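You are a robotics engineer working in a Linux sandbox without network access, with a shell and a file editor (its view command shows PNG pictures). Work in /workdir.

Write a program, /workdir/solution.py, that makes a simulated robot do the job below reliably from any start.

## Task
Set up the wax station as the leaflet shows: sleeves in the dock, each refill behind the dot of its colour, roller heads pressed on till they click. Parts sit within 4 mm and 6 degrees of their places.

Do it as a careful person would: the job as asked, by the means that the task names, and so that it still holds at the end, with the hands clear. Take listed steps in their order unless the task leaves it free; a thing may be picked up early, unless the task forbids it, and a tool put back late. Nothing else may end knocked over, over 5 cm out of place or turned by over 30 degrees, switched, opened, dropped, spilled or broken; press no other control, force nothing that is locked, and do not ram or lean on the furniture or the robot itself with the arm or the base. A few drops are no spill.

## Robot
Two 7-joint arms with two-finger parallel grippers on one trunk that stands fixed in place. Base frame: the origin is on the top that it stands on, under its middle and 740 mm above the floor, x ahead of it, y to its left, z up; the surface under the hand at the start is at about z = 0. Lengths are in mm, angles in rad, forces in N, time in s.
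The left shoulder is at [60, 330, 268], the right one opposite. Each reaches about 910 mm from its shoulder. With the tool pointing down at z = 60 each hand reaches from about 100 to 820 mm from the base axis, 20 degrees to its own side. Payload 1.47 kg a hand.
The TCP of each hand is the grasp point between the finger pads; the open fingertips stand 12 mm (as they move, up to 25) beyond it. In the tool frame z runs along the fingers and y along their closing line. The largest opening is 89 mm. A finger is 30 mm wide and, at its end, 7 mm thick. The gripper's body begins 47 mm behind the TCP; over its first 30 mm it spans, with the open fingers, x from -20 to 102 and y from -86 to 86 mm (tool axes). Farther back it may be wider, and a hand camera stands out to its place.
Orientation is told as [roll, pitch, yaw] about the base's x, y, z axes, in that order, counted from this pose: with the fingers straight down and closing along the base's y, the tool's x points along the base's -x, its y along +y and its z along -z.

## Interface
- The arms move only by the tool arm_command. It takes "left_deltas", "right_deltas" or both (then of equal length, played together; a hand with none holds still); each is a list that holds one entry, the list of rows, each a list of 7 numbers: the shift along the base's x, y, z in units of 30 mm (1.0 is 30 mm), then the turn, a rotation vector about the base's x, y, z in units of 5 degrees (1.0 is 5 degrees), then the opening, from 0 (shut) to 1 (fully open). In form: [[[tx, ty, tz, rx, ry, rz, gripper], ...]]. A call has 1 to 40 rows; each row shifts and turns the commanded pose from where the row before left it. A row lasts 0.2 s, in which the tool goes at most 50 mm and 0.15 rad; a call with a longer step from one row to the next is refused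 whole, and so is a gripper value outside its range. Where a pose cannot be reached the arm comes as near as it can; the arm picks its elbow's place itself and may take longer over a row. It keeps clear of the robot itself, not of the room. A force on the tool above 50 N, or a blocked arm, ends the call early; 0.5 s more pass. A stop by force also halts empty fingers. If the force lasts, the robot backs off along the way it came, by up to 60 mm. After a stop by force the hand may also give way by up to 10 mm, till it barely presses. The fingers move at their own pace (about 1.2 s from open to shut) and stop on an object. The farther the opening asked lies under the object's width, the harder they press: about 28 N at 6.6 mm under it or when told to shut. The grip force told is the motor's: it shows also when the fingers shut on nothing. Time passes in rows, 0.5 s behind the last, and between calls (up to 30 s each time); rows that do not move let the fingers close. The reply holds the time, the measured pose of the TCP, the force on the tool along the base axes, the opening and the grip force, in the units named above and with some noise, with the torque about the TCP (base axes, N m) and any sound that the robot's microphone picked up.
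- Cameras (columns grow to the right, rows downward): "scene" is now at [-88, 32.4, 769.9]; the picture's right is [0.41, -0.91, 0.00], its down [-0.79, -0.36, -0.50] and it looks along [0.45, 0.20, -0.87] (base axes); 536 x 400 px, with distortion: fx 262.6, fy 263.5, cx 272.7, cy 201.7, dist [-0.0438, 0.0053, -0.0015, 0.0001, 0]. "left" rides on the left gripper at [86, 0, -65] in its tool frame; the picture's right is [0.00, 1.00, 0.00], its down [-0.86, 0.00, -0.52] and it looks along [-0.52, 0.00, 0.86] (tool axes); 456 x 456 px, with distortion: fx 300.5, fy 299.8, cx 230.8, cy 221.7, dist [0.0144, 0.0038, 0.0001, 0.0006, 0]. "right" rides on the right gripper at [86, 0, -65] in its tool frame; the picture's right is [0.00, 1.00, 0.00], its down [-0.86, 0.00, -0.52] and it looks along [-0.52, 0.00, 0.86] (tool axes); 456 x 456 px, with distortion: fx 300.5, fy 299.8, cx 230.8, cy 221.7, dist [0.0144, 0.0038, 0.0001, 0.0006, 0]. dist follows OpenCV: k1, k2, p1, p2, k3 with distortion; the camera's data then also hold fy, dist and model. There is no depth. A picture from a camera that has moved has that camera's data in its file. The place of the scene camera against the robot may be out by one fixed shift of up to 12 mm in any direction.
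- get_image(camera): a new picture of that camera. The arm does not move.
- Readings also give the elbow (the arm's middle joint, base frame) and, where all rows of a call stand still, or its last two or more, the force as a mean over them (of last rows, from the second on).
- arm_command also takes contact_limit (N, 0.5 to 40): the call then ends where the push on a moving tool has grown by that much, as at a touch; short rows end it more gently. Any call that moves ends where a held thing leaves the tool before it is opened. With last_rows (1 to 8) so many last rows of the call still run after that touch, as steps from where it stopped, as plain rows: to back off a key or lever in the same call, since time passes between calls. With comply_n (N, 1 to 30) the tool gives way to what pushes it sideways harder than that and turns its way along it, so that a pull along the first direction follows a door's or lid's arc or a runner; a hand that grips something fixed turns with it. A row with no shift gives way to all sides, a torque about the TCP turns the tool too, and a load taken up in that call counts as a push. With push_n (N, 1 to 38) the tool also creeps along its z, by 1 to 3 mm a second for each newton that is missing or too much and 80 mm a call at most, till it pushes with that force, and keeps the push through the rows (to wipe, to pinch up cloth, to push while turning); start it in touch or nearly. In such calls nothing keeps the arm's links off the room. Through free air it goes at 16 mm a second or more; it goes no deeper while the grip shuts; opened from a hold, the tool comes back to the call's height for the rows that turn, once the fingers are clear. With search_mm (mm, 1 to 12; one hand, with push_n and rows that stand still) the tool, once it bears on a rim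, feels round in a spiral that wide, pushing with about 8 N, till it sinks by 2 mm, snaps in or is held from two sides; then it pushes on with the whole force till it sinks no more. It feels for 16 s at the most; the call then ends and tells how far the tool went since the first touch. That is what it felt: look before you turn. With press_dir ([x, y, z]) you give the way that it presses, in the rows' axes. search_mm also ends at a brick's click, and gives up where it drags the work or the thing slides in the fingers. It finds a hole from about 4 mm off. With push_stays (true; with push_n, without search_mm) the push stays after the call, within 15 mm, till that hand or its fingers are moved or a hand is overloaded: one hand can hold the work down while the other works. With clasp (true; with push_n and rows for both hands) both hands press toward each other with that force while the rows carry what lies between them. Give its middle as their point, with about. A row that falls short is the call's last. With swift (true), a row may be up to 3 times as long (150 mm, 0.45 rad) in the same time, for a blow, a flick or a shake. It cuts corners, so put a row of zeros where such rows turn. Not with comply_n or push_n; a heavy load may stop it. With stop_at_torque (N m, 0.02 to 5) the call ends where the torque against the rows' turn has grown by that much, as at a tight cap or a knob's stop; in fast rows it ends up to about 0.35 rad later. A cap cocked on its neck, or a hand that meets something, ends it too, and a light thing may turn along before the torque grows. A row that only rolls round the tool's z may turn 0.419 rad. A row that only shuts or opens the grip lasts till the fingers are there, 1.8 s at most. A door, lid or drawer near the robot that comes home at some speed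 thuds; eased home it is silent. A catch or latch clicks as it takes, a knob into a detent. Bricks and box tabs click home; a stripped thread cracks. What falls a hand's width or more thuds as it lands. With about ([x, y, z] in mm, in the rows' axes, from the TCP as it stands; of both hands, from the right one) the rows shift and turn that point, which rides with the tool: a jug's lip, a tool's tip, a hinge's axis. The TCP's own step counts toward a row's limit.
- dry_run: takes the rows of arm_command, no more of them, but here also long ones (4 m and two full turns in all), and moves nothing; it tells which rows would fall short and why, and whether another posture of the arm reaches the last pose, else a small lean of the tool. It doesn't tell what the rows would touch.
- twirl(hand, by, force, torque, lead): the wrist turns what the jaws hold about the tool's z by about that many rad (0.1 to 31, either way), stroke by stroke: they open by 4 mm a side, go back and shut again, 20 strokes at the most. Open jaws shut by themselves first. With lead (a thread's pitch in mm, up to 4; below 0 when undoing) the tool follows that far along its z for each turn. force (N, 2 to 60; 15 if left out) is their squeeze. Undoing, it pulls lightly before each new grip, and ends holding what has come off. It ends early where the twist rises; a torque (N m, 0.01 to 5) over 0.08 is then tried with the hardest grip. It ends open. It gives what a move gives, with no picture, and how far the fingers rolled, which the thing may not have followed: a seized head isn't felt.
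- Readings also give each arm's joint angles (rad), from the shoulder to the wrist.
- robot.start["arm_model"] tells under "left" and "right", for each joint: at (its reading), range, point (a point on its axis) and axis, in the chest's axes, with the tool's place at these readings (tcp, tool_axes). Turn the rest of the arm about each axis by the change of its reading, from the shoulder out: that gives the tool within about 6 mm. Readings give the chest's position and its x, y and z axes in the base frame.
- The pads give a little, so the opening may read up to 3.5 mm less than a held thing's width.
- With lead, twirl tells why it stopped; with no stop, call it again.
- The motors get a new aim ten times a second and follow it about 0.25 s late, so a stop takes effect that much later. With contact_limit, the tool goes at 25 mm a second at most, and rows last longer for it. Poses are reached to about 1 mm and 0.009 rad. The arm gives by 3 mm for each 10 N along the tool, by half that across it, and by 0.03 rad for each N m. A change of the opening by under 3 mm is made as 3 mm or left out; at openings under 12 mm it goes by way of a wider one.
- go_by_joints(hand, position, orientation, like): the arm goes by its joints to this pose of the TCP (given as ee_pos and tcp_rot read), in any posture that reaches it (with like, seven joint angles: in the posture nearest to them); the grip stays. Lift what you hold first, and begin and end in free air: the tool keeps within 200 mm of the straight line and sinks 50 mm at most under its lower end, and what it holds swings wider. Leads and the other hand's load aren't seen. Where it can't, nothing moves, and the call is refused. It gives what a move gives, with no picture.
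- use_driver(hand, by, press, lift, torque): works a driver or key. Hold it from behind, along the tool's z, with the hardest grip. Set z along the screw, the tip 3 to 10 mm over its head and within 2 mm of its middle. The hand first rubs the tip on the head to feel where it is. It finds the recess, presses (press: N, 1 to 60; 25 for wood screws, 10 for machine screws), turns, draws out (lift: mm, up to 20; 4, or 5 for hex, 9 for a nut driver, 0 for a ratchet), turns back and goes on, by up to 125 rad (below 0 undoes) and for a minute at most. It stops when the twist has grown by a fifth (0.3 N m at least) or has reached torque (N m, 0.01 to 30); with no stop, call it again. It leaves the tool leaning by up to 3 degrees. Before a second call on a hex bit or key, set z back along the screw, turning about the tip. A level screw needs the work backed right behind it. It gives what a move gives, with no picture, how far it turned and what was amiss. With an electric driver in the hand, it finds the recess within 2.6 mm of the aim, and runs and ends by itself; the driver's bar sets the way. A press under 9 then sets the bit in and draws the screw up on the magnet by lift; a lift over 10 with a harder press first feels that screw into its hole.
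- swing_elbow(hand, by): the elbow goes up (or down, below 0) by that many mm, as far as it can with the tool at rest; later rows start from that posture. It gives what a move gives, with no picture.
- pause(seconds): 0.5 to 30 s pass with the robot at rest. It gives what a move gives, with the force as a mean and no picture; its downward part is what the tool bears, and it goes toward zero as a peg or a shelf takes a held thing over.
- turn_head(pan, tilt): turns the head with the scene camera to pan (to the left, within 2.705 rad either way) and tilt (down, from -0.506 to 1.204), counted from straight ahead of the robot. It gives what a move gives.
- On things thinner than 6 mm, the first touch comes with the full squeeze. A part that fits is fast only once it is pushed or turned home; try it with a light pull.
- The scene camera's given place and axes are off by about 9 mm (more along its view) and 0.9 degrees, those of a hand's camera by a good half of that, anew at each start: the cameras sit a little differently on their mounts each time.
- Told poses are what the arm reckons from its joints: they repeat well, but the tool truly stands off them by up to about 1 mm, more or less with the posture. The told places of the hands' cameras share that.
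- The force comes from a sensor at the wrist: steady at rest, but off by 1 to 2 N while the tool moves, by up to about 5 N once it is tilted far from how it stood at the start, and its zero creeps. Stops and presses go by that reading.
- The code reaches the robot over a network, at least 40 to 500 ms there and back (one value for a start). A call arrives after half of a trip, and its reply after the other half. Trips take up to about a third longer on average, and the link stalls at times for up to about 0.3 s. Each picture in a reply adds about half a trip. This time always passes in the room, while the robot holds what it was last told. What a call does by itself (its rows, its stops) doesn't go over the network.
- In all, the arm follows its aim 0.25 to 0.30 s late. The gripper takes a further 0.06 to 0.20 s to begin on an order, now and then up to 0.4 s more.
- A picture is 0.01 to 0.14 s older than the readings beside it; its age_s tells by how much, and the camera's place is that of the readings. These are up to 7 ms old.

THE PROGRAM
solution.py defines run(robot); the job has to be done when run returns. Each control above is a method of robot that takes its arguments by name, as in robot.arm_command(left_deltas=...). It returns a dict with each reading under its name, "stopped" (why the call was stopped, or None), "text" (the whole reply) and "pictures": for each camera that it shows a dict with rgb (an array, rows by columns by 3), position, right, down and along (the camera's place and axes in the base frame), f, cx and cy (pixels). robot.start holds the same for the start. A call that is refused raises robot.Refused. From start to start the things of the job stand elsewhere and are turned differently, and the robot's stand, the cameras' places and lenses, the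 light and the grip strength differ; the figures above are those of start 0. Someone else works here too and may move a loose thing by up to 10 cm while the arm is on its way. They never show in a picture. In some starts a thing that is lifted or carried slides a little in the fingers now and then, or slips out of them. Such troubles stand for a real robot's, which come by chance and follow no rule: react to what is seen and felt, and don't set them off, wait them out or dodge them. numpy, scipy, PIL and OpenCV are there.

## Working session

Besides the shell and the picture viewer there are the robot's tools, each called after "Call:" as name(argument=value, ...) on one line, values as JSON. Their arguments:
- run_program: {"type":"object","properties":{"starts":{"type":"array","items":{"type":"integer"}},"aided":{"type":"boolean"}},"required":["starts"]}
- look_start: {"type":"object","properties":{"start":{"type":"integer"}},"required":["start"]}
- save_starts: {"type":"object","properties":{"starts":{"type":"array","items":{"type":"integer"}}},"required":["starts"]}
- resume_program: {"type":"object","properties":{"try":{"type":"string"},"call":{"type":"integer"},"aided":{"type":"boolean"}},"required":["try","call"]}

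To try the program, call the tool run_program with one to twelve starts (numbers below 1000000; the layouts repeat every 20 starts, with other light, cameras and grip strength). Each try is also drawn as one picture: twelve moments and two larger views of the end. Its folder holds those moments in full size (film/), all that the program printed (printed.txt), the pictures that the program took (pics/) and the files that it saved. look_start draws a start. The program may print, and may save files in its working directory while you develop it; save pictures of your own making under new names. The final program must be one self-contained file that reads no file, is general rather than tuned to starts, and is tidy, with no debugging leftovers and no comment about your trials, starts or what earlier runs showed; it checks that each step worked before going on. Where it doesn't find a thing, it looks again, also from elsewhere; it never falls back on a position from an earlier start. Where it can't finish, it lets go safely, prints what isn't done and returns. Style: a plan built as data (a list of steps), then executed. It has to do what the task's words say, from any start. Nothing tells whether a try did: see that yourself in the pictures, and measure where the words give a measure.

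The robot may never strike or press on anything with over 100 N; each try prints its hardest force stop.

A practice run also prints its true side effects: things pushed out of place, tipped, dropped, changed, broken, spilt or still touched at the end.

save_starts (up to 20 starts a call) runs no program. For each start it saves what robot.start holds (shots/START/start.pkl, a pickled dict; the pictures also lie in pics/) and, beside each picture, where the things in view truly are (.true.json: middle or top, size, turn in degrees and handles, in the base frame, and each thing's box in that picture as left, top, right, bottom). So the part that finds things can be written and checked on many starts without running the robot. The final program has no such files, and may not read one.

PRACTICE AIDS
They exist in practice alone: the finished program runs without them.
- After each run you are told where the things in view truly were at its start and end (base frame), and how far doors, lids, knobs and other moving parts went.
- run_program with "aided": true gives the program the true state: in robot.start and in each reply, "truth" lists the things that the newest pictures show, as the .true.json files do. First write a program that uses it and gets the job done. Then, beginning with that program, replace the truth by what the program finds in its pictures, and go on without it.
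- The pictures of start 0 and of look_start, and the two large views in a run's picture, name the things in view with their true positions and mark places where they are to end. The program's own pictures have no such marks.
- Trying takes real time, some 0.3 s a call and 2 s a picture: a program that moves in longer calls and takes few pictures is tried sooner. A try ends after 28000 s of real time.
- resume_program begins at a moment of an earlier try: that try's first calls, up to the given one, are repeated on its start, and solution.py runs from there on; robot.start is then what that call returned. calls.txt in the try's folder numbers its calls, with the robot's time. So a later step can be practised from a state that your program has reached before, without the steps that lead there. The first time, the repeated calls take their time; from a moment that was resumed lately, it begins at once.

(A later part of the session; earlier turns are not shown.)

View /workdir/pics/a.png

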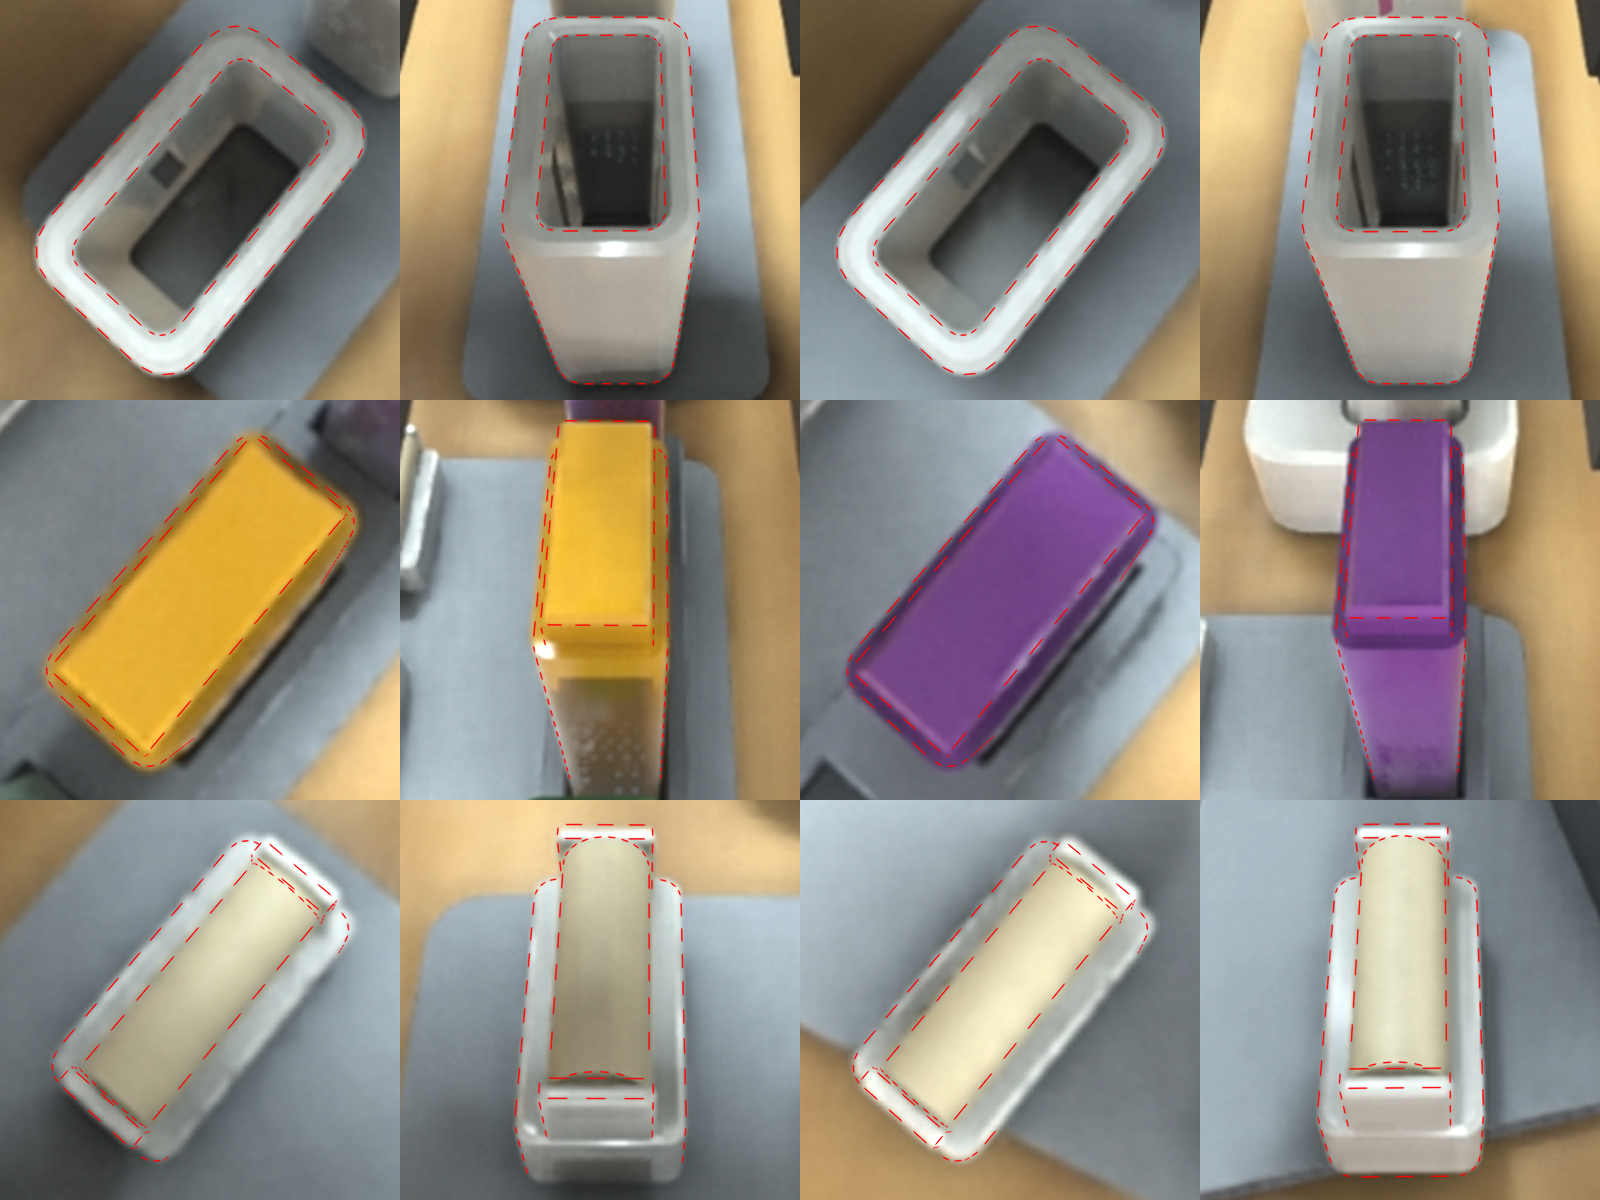

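```bash
cd /workdir && ls -la . src dev && cat src/a_head.py src/b_shapes.py src/c_view.py
```

```text
.:
total 40
drwxr-xr-x  8 agent agent 4096 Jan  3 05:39 .
drwxr-xr-x 22 root  root  4096 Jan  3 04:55 ..
drwxr-xr-x  2 agent agent 4096 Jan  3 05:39 dev
drwxr-xr-x  2 agent agent 4096 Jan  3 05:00 pics
drwxr-xr-x 18 agent agent 4096 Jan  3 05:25 runs
drwxr-xr-x 22 agent agent 4096 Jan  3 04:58 shots
-rw-r--r--  1 agent agent 6588 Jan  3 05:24 solution.py
drwxr-xr-x  2 agent agent 4096 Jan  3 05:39 src
drwxr-xr-x  3 agent agent 4096 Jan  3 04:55 start0

dev:
total 48
drwxr-xr-x 2 agent agent 4096 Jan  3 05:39 .
drwxr-xr-x 8 agent agent 4096 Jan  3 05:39 ..
-rw-r--r-- 1 agent agent 1632 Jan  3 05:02 base.py
-rw-r--r-- 1 agent agent 2518 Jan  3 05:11 base2.py
-rw-r--r-- 1 agent agent 2001 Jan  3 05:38 cal.pkl
-rw-r--r-- 1 agent agent 2925 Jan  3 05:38 cal0.py
-rw-r--r-- 1 agent agent  686 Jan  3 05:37 data.py
-rw-r--r-- 1 agent agent  659 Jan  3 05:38 geo.py
-rw-r--r-- 1 agent agent 2381 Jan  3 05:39 geo2.py
-rw-r--r-- 1 agent agent 1844 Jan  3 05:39 lib.py
-rw-r--r-- 1 agent agent  763 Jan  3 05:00 mont.py
-rw-r--r-- 1 agent agent 1084 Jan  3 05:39 t1.py

src:
total 24
drwxr-xr-x 2 agent agent 4096 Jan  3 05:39 .
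drwxr-xr-x 8 agent agent 4096 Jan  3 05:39 ..
-rw-r--r-- 1 agent agent 4069 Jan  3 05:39 a_head.py
-rw-r--r-- 1 agent agent 1617 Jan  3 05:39 b_shapes.py
-rw-r--r-- 1 agent agent 7565 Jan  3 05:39 c_view.py
"""Sets up the wax station: sleeves into the dock, refills behind their dots, heads clicked on.

The left arm does the work. Things are found by fitting their shapes to the edges in the pictures
of its hand camera, whose mount is first calibrated on the dock's dots. Lengths are in mm.
"""
import itertools
from dataclasses import dataclass, field

import cv2
import numpy as np
from scipy.optimize import least_squares
from scipy.spatial import ConvexHull
from scipy.spatial.transform import Rotation

DEG = np.pi / 180
UP = np.array([0.0, 0.0, 1.0])


# ---------------------------------------------------------------- geometry

def frame(at=(0, 0, 0), yaw=0.0, pitch=0.0, roll=0.0):
    pose = np.eye(4)
    pose[:3, :3] = Rotation.from_euler("xyz", [roll, pitch, yaw]).as_matrix()
    pose[:3, 3] = at
    return pose


def apply(pose, points):
    return np.asarray(points, float) @ pose[:3, :3].T + pose[:3, 3]


def inverse(pose):
    return np.linalg.inv(pose)


def heading(vector):
    return np.arctan2(vector[1], vector[0])


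def wrap(angle, period=2 * np.pi):
    return (angle + period / 2) % period - period / 2


def at_height(point, z):
    return np.array([point[0], point[1], z], float)


def norm(vectors):
    return np.linalg.norm(vectors, axis=-1)


def ring(length, width, radius=0.0, z=0.0, at=(0.0, 0.0)):
    """The corners of a level rectangle with rounded corners."""
    points = []
    for k, (sx, sy) in enumerate(((1, 1), (-1, 1), (-1, -1), (1, -1))):
        for a in (k + np.linspace(0, 1, 4 if radius else 1)) * np.pi / 2:
            points.append([at[0] + sx * (length / 2 - radius) + radius * np.cos(a),
                           at[1] + sy * (width / 2 - radius) + radius * np.sin(a), z])
    return np.array(points)


class Solid:
    """A convex body spanned by rings of points."""

    def __init__(self, *rings):
        points = np.unique(np.vstack(rings).round(6), axis=0)
        hull = ConvexHull(points)
        self.low, self.high = points.min(0), points.max(0)
        self.planes = np.unique(hull.equations.round(4), axis=0)
        normal = hull.equations[:, :3]
        pairs = [(a, b) for a, others in enumerate(hull.neighbors) for b in others
                 if a < b and normal[a] @ normal[b] < 0.999]
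        self.edges = np.array([points[np.intersect1d(*hull.simplices[[a, b]])] for a, b in pairs])
        self.sides = normal[np.array(pairs)]

    def outline(self, eye):
        """The silhouette and the sharp creases as seen from a point."""
        facing = np.einsum("ijk,ik->ij", self.sides, eye - self.edges[:, 0]) > 0
        sharp = np.sum(self.sides[:, 0] * self.sides[:, 1], axis=1) < 0.5
        return self.edges[(facing[:, 0] != facing[:, 1]) | (sharp & facing.any(1))]

    def hides(self, eye, points, margin):
        """Which of the points this body, grown by a margin, hides from the eye."""
        start = self.planes[:, :3] @ eye + self.planes[:, 3] - margin
        rate = (points - eye) @ self.planes[:, :3].T
        rate[np.abs(rate) < 1e-9] = 1e-9
        cut = -start / rate
        return np.where(rate < 0, cut, 0).max(1) < np.where(rate > 0, cut, 1).min(1).clip(max=1)

    def distance(self, points):
        """How far the points are outside at the least; below 0 inside."""
        return (points @ self.planes[:, :3].T + self.planes[:, 3]).max(-1)


def block(length, width, bottom, top, radius=0.0, bevel=0.0, foot=0.0, at=(0.0, 0.0)):
    """An upright block with rounded corners and a bevel at its top and at its foot."""
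    levels = ((foot, bottom), (0, bottom + foot), (0, top - bevel), (bevel, top))
    return Solid(*(ring(length - 2 * cut, width - 2 * cut, max(radius - cut, 0), z, at)
                   for cut, z in levels))


def print_on_faces(length, bottom, top, depth, x=0.0):
    """A rectangle on the front face and its like on the back face, each with its normal."""
    flat = ring(length, top - bottom, at=(x, (top + bottom) / 2))
    return [(flat[:, [0, 2, 1]] + [0, side * depth / 2, 0], np.array([0, side, 0]))
            for side in (-1, 1)]


# ---------------------------------------------------------------- the things
# A thing's frame: origin under its middle, x along its long side, its front towards -y.

@dataclass
class Shape:
    size: tuple
    solids: list
    marks: list = field(default_factory=list)    # outlines on faces: (points, the face's normal)


BAY_X, BAY_Y, DOT_Y, DOT_RADIUS, DOCK_TOP = (-78, 0, 78), 8, -29, 8, 46
ROLLER = [np.array([[x, 7 * np.cos(a), 23 + 7 * np.sin(a)] for a in np.arange(20) * 18 * DEG])
          for x in (-21, 21)]
SHAPES = {
    "dock": Shape((250, 92, 46), [block(250, 92, 0, DOCK_TOP, radius=16, bevel=3)],
                  [(ring(66, 42, 9, DOCK_TOP - 1, (x, BAY_Y)), UP) for x in BAY_X]
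                  + [(ring(16.4, 16.4, 8.2, DOCK_TOP, (x, DOT_Y)), UP) for x in BAY_X]),
    "sleeve": Shape((62, 38, 100), [block(62, 38, 0, 100, radius=8, bevel=1.5, foot=2)],
                    [(ring(51, 25, 4, 98.2), UP)]
                    + [m for x in (-13, 0, 13) for m in print_on_faces(6, 33, 84, 38, x)]),
    "refill": Shape((49, 23, 116), [block(49, 23, 0, 108, radius=4, bevel=1.5, foot=2),
                                    block(44, 18, 108, 116)],
                    print_on_faces(38, 86, 104, 23)),
    "head": Shape((51, 25, 30), [block(51, 25, 0, 16, radius=4, bevel=1), Solid(*ROLLER)]
                  + [block(3, 15, 16, 29, at=(x, 0)) for x in (-23, 23)]),
    "rack": Shape((230, 150, 30), [block(230, 150, 0, 6, radius=12),
                                   block(212, 40, 6, 30, at=(0, 40))]),
    "leaflet": Shape((420, 193, 265), [Solid(ring(420, 193), ring(420, 1, z=265))]),
}


def hand_solids(gap):
    """The two fingers with their links, in the tool's frame."""
    tip, solids = fingertip(gap), []
    for side in (-1, 1):
        def slab(thickness, z, inner=gap / 2):
            return ring(30, thickness, z=z, at=(0, side * (inner + thickness / 2)))
        solids += [Solid(slab(7, tip), slab(7, tip - 18)),
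                   Solid(slab(12, tip - 18), slab(12, tip - 39)),
                   Solid(slab(18, tip - 39), slab(75, -47, inner=10))]
    return solids


def fingertip(gap):
    """How far the fingertips stand beyond the TCP: they swing on links of 55 mm."""
    return np.sqrt(55 ** 2 - (gap / 2 - 9) ** 2) - 30.5


# ---------------------------------------------------------------- seeing

def lookup(image, pixels):
    """The image's values at pixel places, 0 outside of it."""
    flat = pixels.reshape(-1, 2).astype(np.float32)
    rows = np.resize(flat, (len(flat) // 1000 + 1, 1000, 2))
    values = cv2.remap(image, rows, None, cv2.INTER_LINEAR).reshape(-1, *image.shape[2:])
    return values[:len(flat)].reshape(pixels.shape[:-1] + image.shape[2:])


class View:
    """A picture with its camera. The mount is the correction to the camera's told pose."""

    def __init__(self, picture, mount, tool=None, gap=0.0):
        self.picture, self.mount, self.tool = picture, mount, tool
        self.told = frame(picture["position"])
        self.told[:3, :3] = np.transpose([picture[k] for k in ("right", "down", "along")])
        self.fingers = [] if tool is None else [(s, tool) for s in hand_solids(gap)]
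        rgb = cv2.GaussianBlur(np.asarray(picture["rgb"], np.float32), (0, 0), 0.7)
        self.rgb = rgb / max(float(np.percentile(rgb, 90)), 1)
        tone = np.log(self.rgb + 0.2)
        self.tone = tone - 0.5 * tone.mean(2, keepdims=True)

    @property
    def eye(self):
        return (self.told @ self.mount)[:3, 3]

    def project(self, points):
        p = self.picture
        q = apply(inverse(self.told @ self.mount), points)
        depth = np.maximum(q[..., 2], 1)
        x, y = (q[..., 0] / depth).clip(-2, 2), (q[..., 1] / depth).clip(-2, 2)
        k1, k2, p1, p2, k3 = p.get("dist", np.zeros(5))
        r = x * x + y * y
        gain = 1 + r * (k1 + r * (k2 + r * k3))
        u = x * gain + 2 * p1 * x * y + p2 * (r + 2 * x * x)
        v = y * gain + 2 * p2 * x * y + p1 * (r + 2 * y * y)
        return np.stack([p["f"] * u + p["cx"], p.get("fy", p["f"]) * v + p["cy"]], -1)

    def sees(self, points, others=(), margin=2.0):
        """Which points are in the picture and not behind the fingers or the other things."""
        pixels = self.project(points)
        seen = ((pixels > 4) & (pixels < np.array(self.rgb.shape[1::-1]) - 5)).all(-1)
        bodies = self.fingers + [(s, t.pose) for t in others for s in t.shape.solids]
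        for solid, pose in bodies:
            back = inverse(pose)
            seen[seen] = ~solid.hides(apply(back, self.eye), apply(back, points[seen]), margin)
        return seen


def visible_pieces(view, shape, pose, others):
    """The shape's visible edges cut into short pieces: their ends in the base frame."""
    eye = apply(inverse(pose), view.eye)
    groups = [(solid.outline(eye), solid) for solid in shape.solids]
    for points, normal in shape.marks:
        if normal @ (eye - points[0]) > 0.2 * norm(eye - points[0]):
            groups.append((np.stack([points, np.roll(points, 1, 0)], 1), shape.solids[0]))
    spacing, pieces = 4 + shape.size[0] / 25, []
    for edges, owner in groups:
        length = norm(edges[:, 1] - edges[:, 0])
        count = np.where(length > 1.5, np.ceil(length / spacing), 0).astype(int)
        which = np.repeat(np.arange(len(edges)), count)
        place = np.arange(len(which)) - (np.cumsum(count) - count)[which]
        share = ((place[:, None] + [0, 1]) / count[which, None])[..., None]
        cut = edges[which, :1] * (1 - share) + edges[which, 1:] * share
        for solid in shape.solids:
            if solid is not owner:
                cut = cut[~solid.hides(eye, cut.mean(1), 0.2)]
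        pieces.append(cut)
    pieces = apply(pose, np.vstack(pieces))
    return pieces[view.sees(pieces.mean(1), others)]


def find_edges(view, shape, pose, others, reach):
    """For each piece of edge: how it shifts (px) with the pose, the offsets (px) and strengths
    of the best picture edges within reach (mm) of it, its weight, and the pixels to a mm."""
    pieces = visible_pieces(view, shape, pose, others)
    middle, ends = pieces.mean(1), view.project(pieces)
    along = ends[:, 1] - ends[:, 0]
    across = along[:, ::-1] * [1, -1] / (norm(along)[:, None] + 1e-9)
    scale = view.picture["f"] / norm(middle - view.eye)
    span = np.clip(reach * scale, 3, 24)
    steps = np.arange(-1 - span.max(initial=3), 1.1 + span.max(initial=3), 0.5)
    pixels = (ends[:, None, None, 0] + along[:, None, None] * np.linspace(0.1, 0.9, 5)[:, None, None]
              + across[:, None, None] * steps[:, None])
    profile = lookup(view.tone, pixels.clip(0, np.array(view.rgb.shape[1::-1]) - 1)).mean(1)
    slope = norm(profile[:, 2:] - profile[:, :-2])
    before, here, after = slope[:, :-2], slope[:, 1:-1], slope[:, 2:]
    offset = steps[2:-2] + 0.25 * (before - after) / np.minimum(before - 2 * here + after, -1e-9)
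    peak = here * ((here > before) & (here >= after) & (np.abs(offset) < span[:, None]))
    best = np.argsort(-peak, 1)[:, :4]
    peak, offset = np.take_along_axis(peak, best, 1), np.take_along_axis(offset, best, 1)
    strength = peak ** 2 / (peak ** 2 + 0.015 ** 2) * np.sqrt(peak / (peak[:, :1] + 1e-9))
    shift = np.stack([np.sum((view.project(middle + d) - view.project(middle)) * across, 1)
                      for d in np.eye(3) * 0.1], 1) / 0.1
    change = np.hstack([shift, np.cross(middle - apply(pose, UP * shape.size[2] / 2), shift)])
    return change, offset.clip(-99, 99), strength, np.minimum(norm(along) / 6, 1), scale


def nudged(pose, shape, step):
    """The pose shifted, and turned about the thing's middle, by a step of six numbers."""
    middle = apply(pose, UP * shape.size[2] / 2)
    move = frame(middle + step[:3])
    move[:3, :3] = Rotation.from_rotvec(step[3:]).as_matrix()
    return move @ frame(-middle) @ pose


def fit(views, shape, guess, play, others=(), reach=6.0, axes=np.eye(3)):
    """The pose near the guess that fits the pictures best, and the share of edges that agree.
    play: how far it may shift (mm) along and turn (degrees) about the axes."""
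    basis = np.kron(np.diag([1, DEG]), axes) * play
    pose, total = guess, np.zeros(6)
    for wide in (reach, reach / 2, 1.5):
        found = [find_edges(view, shape, pose, others, wide) for view in views]
        change, offset, strength, weight, scale = map(np.concatenate, zip(*found))
        if weight.sum() < 8:
            return guess, 0.0
        change, step = change @ basis, np.zeros(6)
        for share in np.geomspace(0.6, 0.15, 10):
            sigma = np.maximum(share * wide * scale, 0.7)
            miss = offset - (change @ step)[:, None]
            match = strength * np.exp(-0.5 * (miss / sigma[:, None]) ** 2)
            trust = match / (match.sum(1, keepdims=True) + 0.2) * (weight / sigma ** 2)[:, None]
            step = np.linalg.solve(change.T @ (change * trust.sum(1, keepdims=True)) + np.eye(6),
                                   change.T @ (trust * offset).sum(1) - total)
        total = total + step
        pose = nudged(guess, shape, basis @ total)
    return pose, float(match.max(1) @ weight / weight.sum())
```

```bash
cd /workdir && cat dev/lib.py dev/data.py dev/cal0.py dev/t1.py dev/geo2.py; ls runs
```

```text
import sys,pickle,glob,time; sys.path.insert(0,'dev')
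from data import *
for f in sorted(glob.glob('src/[a-z]_*.py')): exec(compile(open(f).read(),f,'exec'))
C=pickle.load(open('dev/cal.pkl','rb'))
def mount_of(run):
    q=C[run]; m=frame(q[3:6]); m[:3,:3]=Rotation.from_rotvec(q[6:9]).as_matrix(); return m
def toolof(m): return frame(m['pos'],*m['rot'][::-1])@np.diag([-1.,1,-1,1])
def mkview(run,m): return View(m['pic'],mount_of(run),toolof(m),m['gap'])
class TT:
    def __init__(s,t):
        n=t['name']; s.t=t; s.name=n
        s.kind='rack' if 'refill board' in n else None if 'board' in n else 'dock' if 'dock' in n else 'sleeve' if 'sleeve' in n else 'refill' if 'refill' in n else 'head' if 'head' in n else 'leaflet'
        s.shape=SHAPES.get(s.kind); s.pose=frame(np.array(t['centre'])-[0,0,t['size'][2]/2],t['yaw']*DEG)
def truths(m): return [t for t in map(TT,m['truth']) if t.kind]
def draw(view,shape,pose,others=(),size=400,pad=25,text=''):
    e=view.project(visible_pieces(view,shape,pose,others))
    if not len(e): return np.zeros((size,size,3),np.uint8)
    c=(e.reshape(-1,2).min(0)+e.reshape(-1,2).max(0))/2; h=np.ptp(e.reshape(-1,2),axis=0).max()/2+pad; s=size/2/h
    A=np.array([[-s,0,size/2+s*c[0]],[0,-s,size/2+s*c[1]]])
    im=cv2.warpAffine(np.ascontiguousarray(view.picture['rgb'][...,::-1]),A,(size,size),flags=cv2.INTER_CUBIC)
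    im=np.clip(im*(250/np.percentile(im,99.5)),0,255).astype(np.uint8)
    for a,b in e@A[:,:2].T+A[:,2]:
        a,b=a*.75+b*.25,a*.25+b*.75
        cv2.line(im,tuple((a*16).astype(int)),tuple((b*16).astype(int)),(0,0,255),1,cv2.LINE_AA,4)
    cv2.putText(im,text,(3,14),0,.45,(0,255,255),1)
    return im
def sheet(I,cols,f='pics/a.png'):
    I=list(I)
    while len(I)%cols: I.append(I[0]*0)
    cv2.imwrite(f,np.vstack([np.hstack(I[i:i+cols]) for i in range(0,len(I),cols)]))
import json,glob,cv2,numpy as np
np.set_printoptions(suppress=True,precision=2,linewidth=200)
def loadpic(p):
    d=json.load(open(p[:-4]+'.json')); d={k:(np.array(v) if isinstance(v,list) else v) for k,v in d.items()}
    d['rgb']=cv2.imread(p)[...,::-1].copy(); d['file']=p; return d
def load(run,tags=None):
    M=json.load(open(f'{run}/meta.json')); P=sorted(glob.glob(f'{run}/pics/*.png'),key=lambda p:int(p.split('/')[-1].split('_')[0]))[3:]
    out=[]
    for m,p in zip(M,P):
        if tags is None or m['tag'] in tags:
            m['pic']=loadpic(p); out.append(m)
    return out
RUNS=['runs/006_start0']+sorted(glob.glob('runs/007_*'),key=lambda s:int(s.split('start')[1]))
import sys; sys.path.insert(0,'dev')
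from data import *
from scipy.spatial.transform import Rotation as Rot
from scipy.optimize import least_squares
from scipy.ndimage import map_coordinates
def campose(p,m):
    R=np.array([p['right'],p['down'],p['along']]).T
    return p['position']+R@m[:3], R@Rot.from_rotvec(m[3:6]).as_matrix()
def proj(p,m,P):
    c,R=campose(p,m); q=(P-c)@R; x,y=q[...,0]/q[...,2],q[...,1]/q[...,2]
    k1,k2,p1,p2,k3=p['dist']; r=x*x+y*y; g=1+k1*r+k2*r*r
    s=1+(m[6] if len(m)>6 else 0)
    return np.stack([s*p['f']*(x*g+2*p1*x*y+p2*(r+2*x*x))+p['cx'],s*p['fy']*(y*g+p1*(r+2*y*y)+2*p2*x*y)+p['cy']],-1)
def samp(im,uv):
    return cv2.remap(im.astype(np.float32),uv[...,0].astype(np.float32),uv[...,1].astype(np.float32),cv2.INTER_CUBIC)
def dots(d,pitch=78,z=46):
    return np.array([d[0],d[1],z])+Rot.from_euler('z',d[2]).apply([[-29,y,0] for y in (pitch,0,-pitch)])
def finddot(p,m,P):
    g=np.arange(-24,24.01,.4); X,Y=np.meshgrid(g,g); im=samp(p['rgb'],proj(p,m,P+np.stack([X,Y,0*X],-1)))
    l=np.log(np.maximum(im,0)+8); l-=l.mean(2,keepdims=True)
    r=np.hypot(*np.meshgrid(*[np.arange(-12,12.01,.4)]*2)); k=(r<8)/(r<8).sum()-((r>=8)&(r<10.5))/((r>=8)&(r<10.5)).sum()
    s=np.linalg.norm(cv2.filter2D(l,-1,k.astype(np.float32)),axis=2); s[np.hypot(X,Y)>15]=0
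    i=np.unravel_index(s.argmax(),s.shape); c=P+[X[i],Y[i],0]
    a=np.linspace(0,2*np.pi,40,endpoint=False); u=np.stack([np.cos(a),np.sin(a),0*a],-1); rr=np.arange(5,11,.1)
    pr=samp(cv2.GaussianBlur(p['rgb'].astype(np.float32),(0,0),.8),proj(p,m,c+u[:,None]*rr[None,:,None])); gr=np.linalg.norm(pr[:,4:]-pr[:,:-4],axis=2); e=rr[2:-2][gr.argmax(1)]
    f=least_squares(lambda q:u[:,:2]@q[:2]+q[2]-e,[0,0,8],loss='cauchy',f_scale=.2)
    return proj(p,m,c+[*f.x[:2],0]),f.x[2],np.median(abs(f.fun))
def calib(run,free=False,verbose=True):
    M=load(run,['calib'])+load(run,['survey'])[1:2]+load(run,['held','held2'])[:6]; t=[t for t in M[0]['truth'] if 'dock' in t['name']][0]
    d0=np.array([*t['centre'][:2],np.radians(t['yaw']+90)]); q=np.r_[d0,np.zeros(7),78,46]
    for it in range(3):
        O=[(m['pic'],i,*finddot(m['pic'],q[3:10],P)) for m in M for i,P in enumerate(dots(q[:3])) if (abs(proj(m['pic'],q[3:10],P)-228)<205).all() and (it or m['tag']=='calib')]
        O=[o for o in O if o[4]<.2 and abs(o[3]-8)<.6]
        w=.01 if free else 100
        f=least_squares(lambda q:np.r_[np.ravel([proj(o[0],q[3:10],dots(q[:3],*q[10:])[o[1]])-o[2] for o in O]),q[3:6]/50,w*q[9]*100,w*(q[10]-78),w*(q[11]-46)],q,loss='cauchy' if it else 'soft_l1',x_scale='jac'); q=f.x
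    if verbose: print(run[-7:],len(O),'rms %.2f'%np.sqrt(np.mean(f.fun**2)),'dock',np.r_[q[:2]-d0[:2],np.degrees(q[2]-d0[2])],'t',q[3:6],'r',np.degrees(q[6:9]),np.r_[q[9]*100,q[10:]],'rad %.2f'%np.mean([o[3] for o in O]))
    return q
if __name__=='__main__':
    import pickle
    pickle.dump({r:calib(r) for r in RUNS},open('dev/cal.pkl','wb'))

exec(open('dev/lib.py').read())
rng=np.random.default_rng(0); R={}; I=[]; t0=time.time()
for run in RUNS:
    M=load(run,['near','hover'])
    for a,b in zip(M[::2],M[1::2]):
        T=truths(b); t=min(T,key=lambda t:norm(t.pose[:2,3]-b['pos'][:2]))
        if norm(t.pose[:2,3]-b['pos'][:2])>10: continue
        V=[mkview(run,a),mkview(run,b)]; O=[o for o in T if o is not t]
        for nm,vs,pl in (('both',V,(10,10,3,.01,.01,10)),('hover',V[1:],(10,10,.01,.01,.01,10)),('near',V[:1],(10,10,.01,.01,.01,10))):
            g=t.pose@frame([*rng.uniform(-3,3,2),0],rng.uniform(-5,5)*DEG)
            p,s=fit(vs,t.shape,g,pl,O); d=inverse(t.pose)@p
            e=toolof(b)[:3,:3].T@(p[:3,3]-t.pose[:3,3])
            R.setdefault((t.kind,nm),[]).append([e[0],e[1],d[2,3],heading(d[:,0])/DEG,s])
            if run==RUNS[2] and nm=='both' and len(R[t.kind,nm])%3!=1: I+=[draw(v,t.shape,p,O,pad=8) for v in V]
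for k,v in R.items(): v=np.array(v); print(k,len(v),'mean',v.mean(0),'sd',v.std(0),'max',abs(v).max(0)[:4],'minscore %.2f'%v[:,4].min())
sheet(I[:12],4); print(time.time()-t0)
import sys,pickle; sys.path.insert(0,'dev')
from cal0 import *
exec(open('src/a_head.py').read())
C=pickle.load(open('dev/cal.pkl','rb'))
def tpose(t): return frame([*t['centre'][:2],t['foot_top_z'][0]],t['yaw']*DEG)
def plane(run,m,T,o,u,v,ur,vr,sc):
    a=np.arange(ur[0],ur[1],1/sc);b=np.arange(vr[1],vr[0],-1/sc);A,B=np.meshgrid(a,b)
    P=apply(T,np.array(o)+A[...,None]*u+B[...,None]*v); im=samp(m['pic']['rgb'],proj(m['pic'],C[run][3:10],P))[...,::-1]
    im=np.ascontiguousarray(np.clip(255*(np.maximum(im,0)/np.percentile(im,99.5))**.8,0,255).astype(np.uint8))
    for x in range(-200,201,5):
        c=int((x-ur[0])*sc); cv2.line(im,(c,0),(c,10 if x%10==0 else 5),(0,0,255))
        if x%20==0: cv2.putText(im,str(x),(c-10,22),0,.4,(0,0,255))
        c=int((vr[1]-x)*sc); cv2.line(im,(0,c),(10 if x%10==0 else 5,c),(0,0,255))
        if x%10==0: cv2.putText(im,str(x),(12,c+4),0,.4,(0,0,255))
    for x in range(-200,201,10):
        for y in range(-200,201,10): cv2.circle(im,(int((x-ur[0])*sc),int((vr[1]-y)*sc)),1,(255,0,0))
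    return im
if __name__=='__main__':
    r=RUNS[2]; M=load(r); X,Y,Z=np.eye(3)
    g=lambda tag,k:[m for m in M if m['tag']==tag][k]
    th=lambda m,n,k=0:tpose(sorted([t for t in m['truth'] if n in t['name']],key=lambda t:np.linalg.norm(np.subtract(t['centre'],m['pos'])))[k])
    tool=lambda m:frame(m['pos'],*m['rot'][::-1])@np.diag([-1,1,-1,1])
    I=[]
    m=g('final',0); I.append(plane(r,m,th(m,'heater sleeve'),[0,-19,0],X,Z,(-40,40),(25,105),5))
    I.append(plane(r,m,th(m,'aloe'),[0,-11.5,0],X,Z,(-40,40),(70,150),5))
    I.append(plane(r,m,th(m,'roller'),[0,-7,0],X,Z,(-30,30),(-15,45),400/60))
    m=g('hover',6); I.append(plane(r,m,th(m,'roller'),[25.5,0,0],Y,Z,(-25,25),(-10,40),8))
    m=g('near',5); I.append(plane(r,m,th(m,'refill board'),[0,0,30],X,Y,(-120,-20),(-10,90),4))
    m=g('held',7); I.append(plane(r,m,tool(m),[15,0,0],Y,-Z,(-10,70),(-30,50),5))
    m=g('near',7); I.append(plane(r,m,tool(m),[15,0,0],Y,-Z,(10,90),(-30,50),5))
    m=[m for m in M if m['cam']=='left' and any('berry' in t['name'] and t['centre'][2]==66 for t in m['truth'])]; m=max(m,key=lambda m:m['pic']['position'][0]); print(m['pic']['position'])
    I.append(plane(r,m,th(m,'berry'),[0,11.5,0],X,Z,(-40,40),(50,130),5))
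    I=[cv2.resize(i,(400,400)) for i in I]
    cv2.imwrite('pics/a.png',np.vstack([np.hstack(I[:4]),np.hstack(I[4:])]))
002_start1
003_start0
004_start5
006_start0
007_start1
007_start10
007_start11
007_start12
007_start14
007_start16
007_start17
007_start18
007_start2
007_start3
007_start4
007_start7
```

```bash
cd /workdir && cat solution.py
```

```text
import numpy as np, cv2, pickle, json
from scipy.spatial.transform import Rotation as Rot
np.set_printoptions(suppress=True,precision=1)
R0=np.diag([-1.,1,-1])
def rot(roll=0,pitch=0,yaw=0): return Rot.from_euler('xyz',[roll,pitch,yaw],degrees=True)
up=lambda p,z:np.array([p[0],p[1],z],float)
META=[]
import builtins
def print(*a):
    with open('log.txt','a') as f: builtins.print(*a,file=f)
class Arm:
    def __init__(s,robot,name):
        s.r=robot;s.n=name;s.last=robot.start
        s.sync(); s.g=min(1,s.last[name+'_finger_gap']/88.8)
    def at(s): return np.array(s.last[s.n+'_ee_pos'],float)
    def Rat(s): return Rot.from_euler('xyz',s.last[s.n+'_tcp_rot'])
    def F(s): return np.array(s.last[s.n+'_wrist_force'],float)
    def gap(s): return s.last[s.n+'_finger_gap']
    def sync(s): s.p=s.at(); s.R=s.Rat()
    def go(s,p=None,R=None,g=None,step=40,hold=0,say=None,**k):
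        p=s.p if p is None else np.array(p,float); R=s.R if R is None else R
        if g is not None: s.g=min(1,g/88.8)
        p0=s.p; d=p-s.p; w=(R*s.R.inv()).as_rotvec()
        n=int(max(1,np.ceil(np.linalg.norm(d)/step),np.ceil(np.linalg.norm(w)/.13)))
        rows=[[*map(float,d/n/30),*map(float,np.degrees(w)/n/5),float(s.g)]]*n+[[0,0,0,0,0,0,float(s.g)]]*hold
        s.p=p;s.R=R
        for i in range(0,len(rows),40):
            r=s.last=s.r.arm_command(**{s.n+'_deltas':[rows[i:i+40]]},**k)
            if r['stopped']:
                if "row's line" in r['stopped']:
                    u=d/np.linalg.norm(d); s.p=p0+u*((s.at()-p0)@u)
                else: s.sync()
                break
        ex=[l for l in r['text'].split('\n') if not l.startswith(('left','right','chest','head pan','time')) and "row's line" not in l]
        if say or ex: print(say,'t',r['time'],'at',s.at(),'err',s.at()-s.p,'F',s.F(),'T',r[s.n+'_wrist_torque'],'gap',s.gap(),r[s.n+'_finger_force'],ex or '')
        return r
    def cam(s,c,R):
        s.go(np.array(c)-R.apply(R0@[86,0,-65]),R,hold=1)
    def view(s,tg,dist,R,tag):
        ax=R.apply(R0@np.array([-.35,0,.937]))
        s.cam(np.array(tg)-ax*dist,R); return s.pic(tag)
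    def pic(s,tag,cam=None):
        r=s.r.get_image(camera=cam or s.n)
        T=r.get('truth'); T=T['things'] if isinstance(T,dict) else T
        r=s.last
        META.append(dict(tag=tag,cam=cam or s.n,truth=T,pos=r[s.n+'_ee_pos'],rot=r[s.n+'_tcp_rot'],gap=r[s.n+'_finger_gap'],t=r['time']))
        json.dump(META,open('meta.json','w'),default=lambda a:np.asarray(a).tolist())
        return T
def run(robot):
    L=Arm(robot,'left');R=Arm(robot,'right')
    rng=np.random.default_rng(int(abs(L.p[0]*10+robot.start['pictures']['scene']['f']*10)))
    R.go(up(R.p,340)); R.go([260,-600,340])
    L.go(up(L.p,330))
    W={}
    def upd(T):
        for t in T:
            l=W.setdefault(t['name'],[]); n=3 if t['name'] in('heater sleeve','roller head') else 1
            d=[np.linalg.norm(np.subtract(o['centre'],t['centre'])) for o in l]
            if d and min(d)<5: l[int(np.argmin(d))].update(t); continue
            if len(l)<n: l.append(dict(t)); continue
            c=[o for o in l if not any(u['name']==t['name'] and np.linalg.norm(np.subtract(o['centre'],u['centre']))<5 for u in T)]
            h=[o for o in c if o.get('held')]
            o=h[0] if h else min(c,key=lambda o:np.linalg.norm(np.subtract(o['centre'],t['centre'])))
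            if not h: print('MOVED',META[-1]['tag'],META[-1]['t'],t['name'],o['centre'],o['yaw'],'->',t['centre'],t['yaw'],t['tilt'])
            o.update(t)
    for y in (-160,160,480):
        L.cam([320,y,440],rot(0,25,90)); upd(L.pic('survey'))
    upd(L.pic('scene','scene'))
    d=W['wax heater dock'][0]
    for dist,p,y in ((260,0,160),(230,25,100),(210,0,60),(260,20,15),(220,0,0)):
        upd(L.view(up(d['centre'],46)+[-15,0,0],dist,rot(0,p,y),'calib'))
    def bay(i):
        return up(d['centre'],0)+rot(0,0,d['yaw']+90).apply([8,78-78*i,0])
    def lost(t,r):
        if r['stopped'] and 'left the tool' in r['stopped'] or L.gap()<15:
            L.go(up(L.p,300),g=89); upd(L.pic('lost')); upd(L.pic('lost','scene')); print('DROPPED',t)
            for y in (50,130): upd(L.view(t['centre'],300,rot(0,15,y),'lost'))
            return True
    def job(t,i,dz,op,hz,z0,z1,head=False):
      for k in range(3):
        L.go(up(L.p,max(L.p[2],230)),g=89)
        Y=lambda:(t['yaw']+180-20)%180+20
        top=lambda:up(t['centre'],t['foot_top_z'][1])
        if abs(t['tilt'])>10: return
        upd(L.view(top(),240 if head else 190,rot(0,15,Y()+40),'near'))
        L.go(up(top(),L.p[2]),rot(0,0,Y()))
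        L.go(top()+[0,0,45],rot(0,0,Y()),g=op+10,hold=1); upd(L.pic('hover'))
        L.sync(); L.go(top()+[0,0,35],rot(0,0,Y()),g=op)
        L.go(top()+[0,0,dz],step=10)
        L.go(g=0); t['held']=True
        if lost(t,L.go(up(L.p,hz),step=25)): continue
        Rr=lambda:rot(0,0,d['yaw']+180)
        if lost(t,L.go(up(bay(i),hz)+[-110,0,0],Rr(),hold=1)): continue
        upd(L.pic('held')); print('inhand',t['name'],L.Rat().inv().apply(t['centre']-L.at()),t['tilt'])
        if lost(t,L.go(up(bay(i),hz)+[0,70,0],Rr(),hold=1)): continue
        upd(L.pic('held2'))
        off=np.array([rng.uniform(-3,3),rng.uniform(-3,3),0])*(.8 if head else 1)
        gone=False
        for f in (1,0):
            ih=(t['centre']-L.at())*[0,1,0] if f==1 else ih
            tg=up(bay(i),z0+14)+off*f-ih
            if lost(t,L.go(up(tg,max(L.p[2],tg[2])))) or lost(t,L.go(tg,step=20,hold=1)): gone=True;break
            e0=L.at()-tg; L.go(L.p-e0*[1,1,0],hold=1); e1=L.at()-tg
            if f==1: upd(L.pic('above'))
            L.go(up(L.p,z1-6),step=2 if head else 5,contact_limit=14 if head else 10)
            L.go(L.p+[0,0,-2],hold=2,say=f"INS {t['name'][:7]} off {off[:2]*f} e {e0[:2]} {e1[:2]} left {L.at()[2]-z1:.1f}")
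            if L.at()[2]<z1+(6.5 if head else 14): break
            L.go(up(L.p,z0+14))
        if gone: continue
        if head:
            L.go(up(L.p,z1-18),step=2,contact_limit=38,say='PRESS')
        L.go(up(L.p,L.at()[2])); L.go(g=op); L.sync(); L.go(up(L.p,215),step=20,g=op); L.go(g=89); upd(L.pic('after')); t['held']=False
        print('END',t['name'],t['centre']-bay(i),t['tilt'])
        return
    for t,i in zip(sorted(W['heater sleeve'],key=lambda t:t['centre'][1]),(2,1,0)):
        job(t,i,-8,54,235,138,110)
    for i,n in enumerate(('honey','aloe','berry')):
        job(W[n+' wax refill'][0],i,1,45,290,235,147)
    for i,t in enumerate(W['roller head']):
        job(t,i,-1,42,225,175,167,True)
    L.view(up(d['centre'],100),260,rot(0,-15,0),'final')
```

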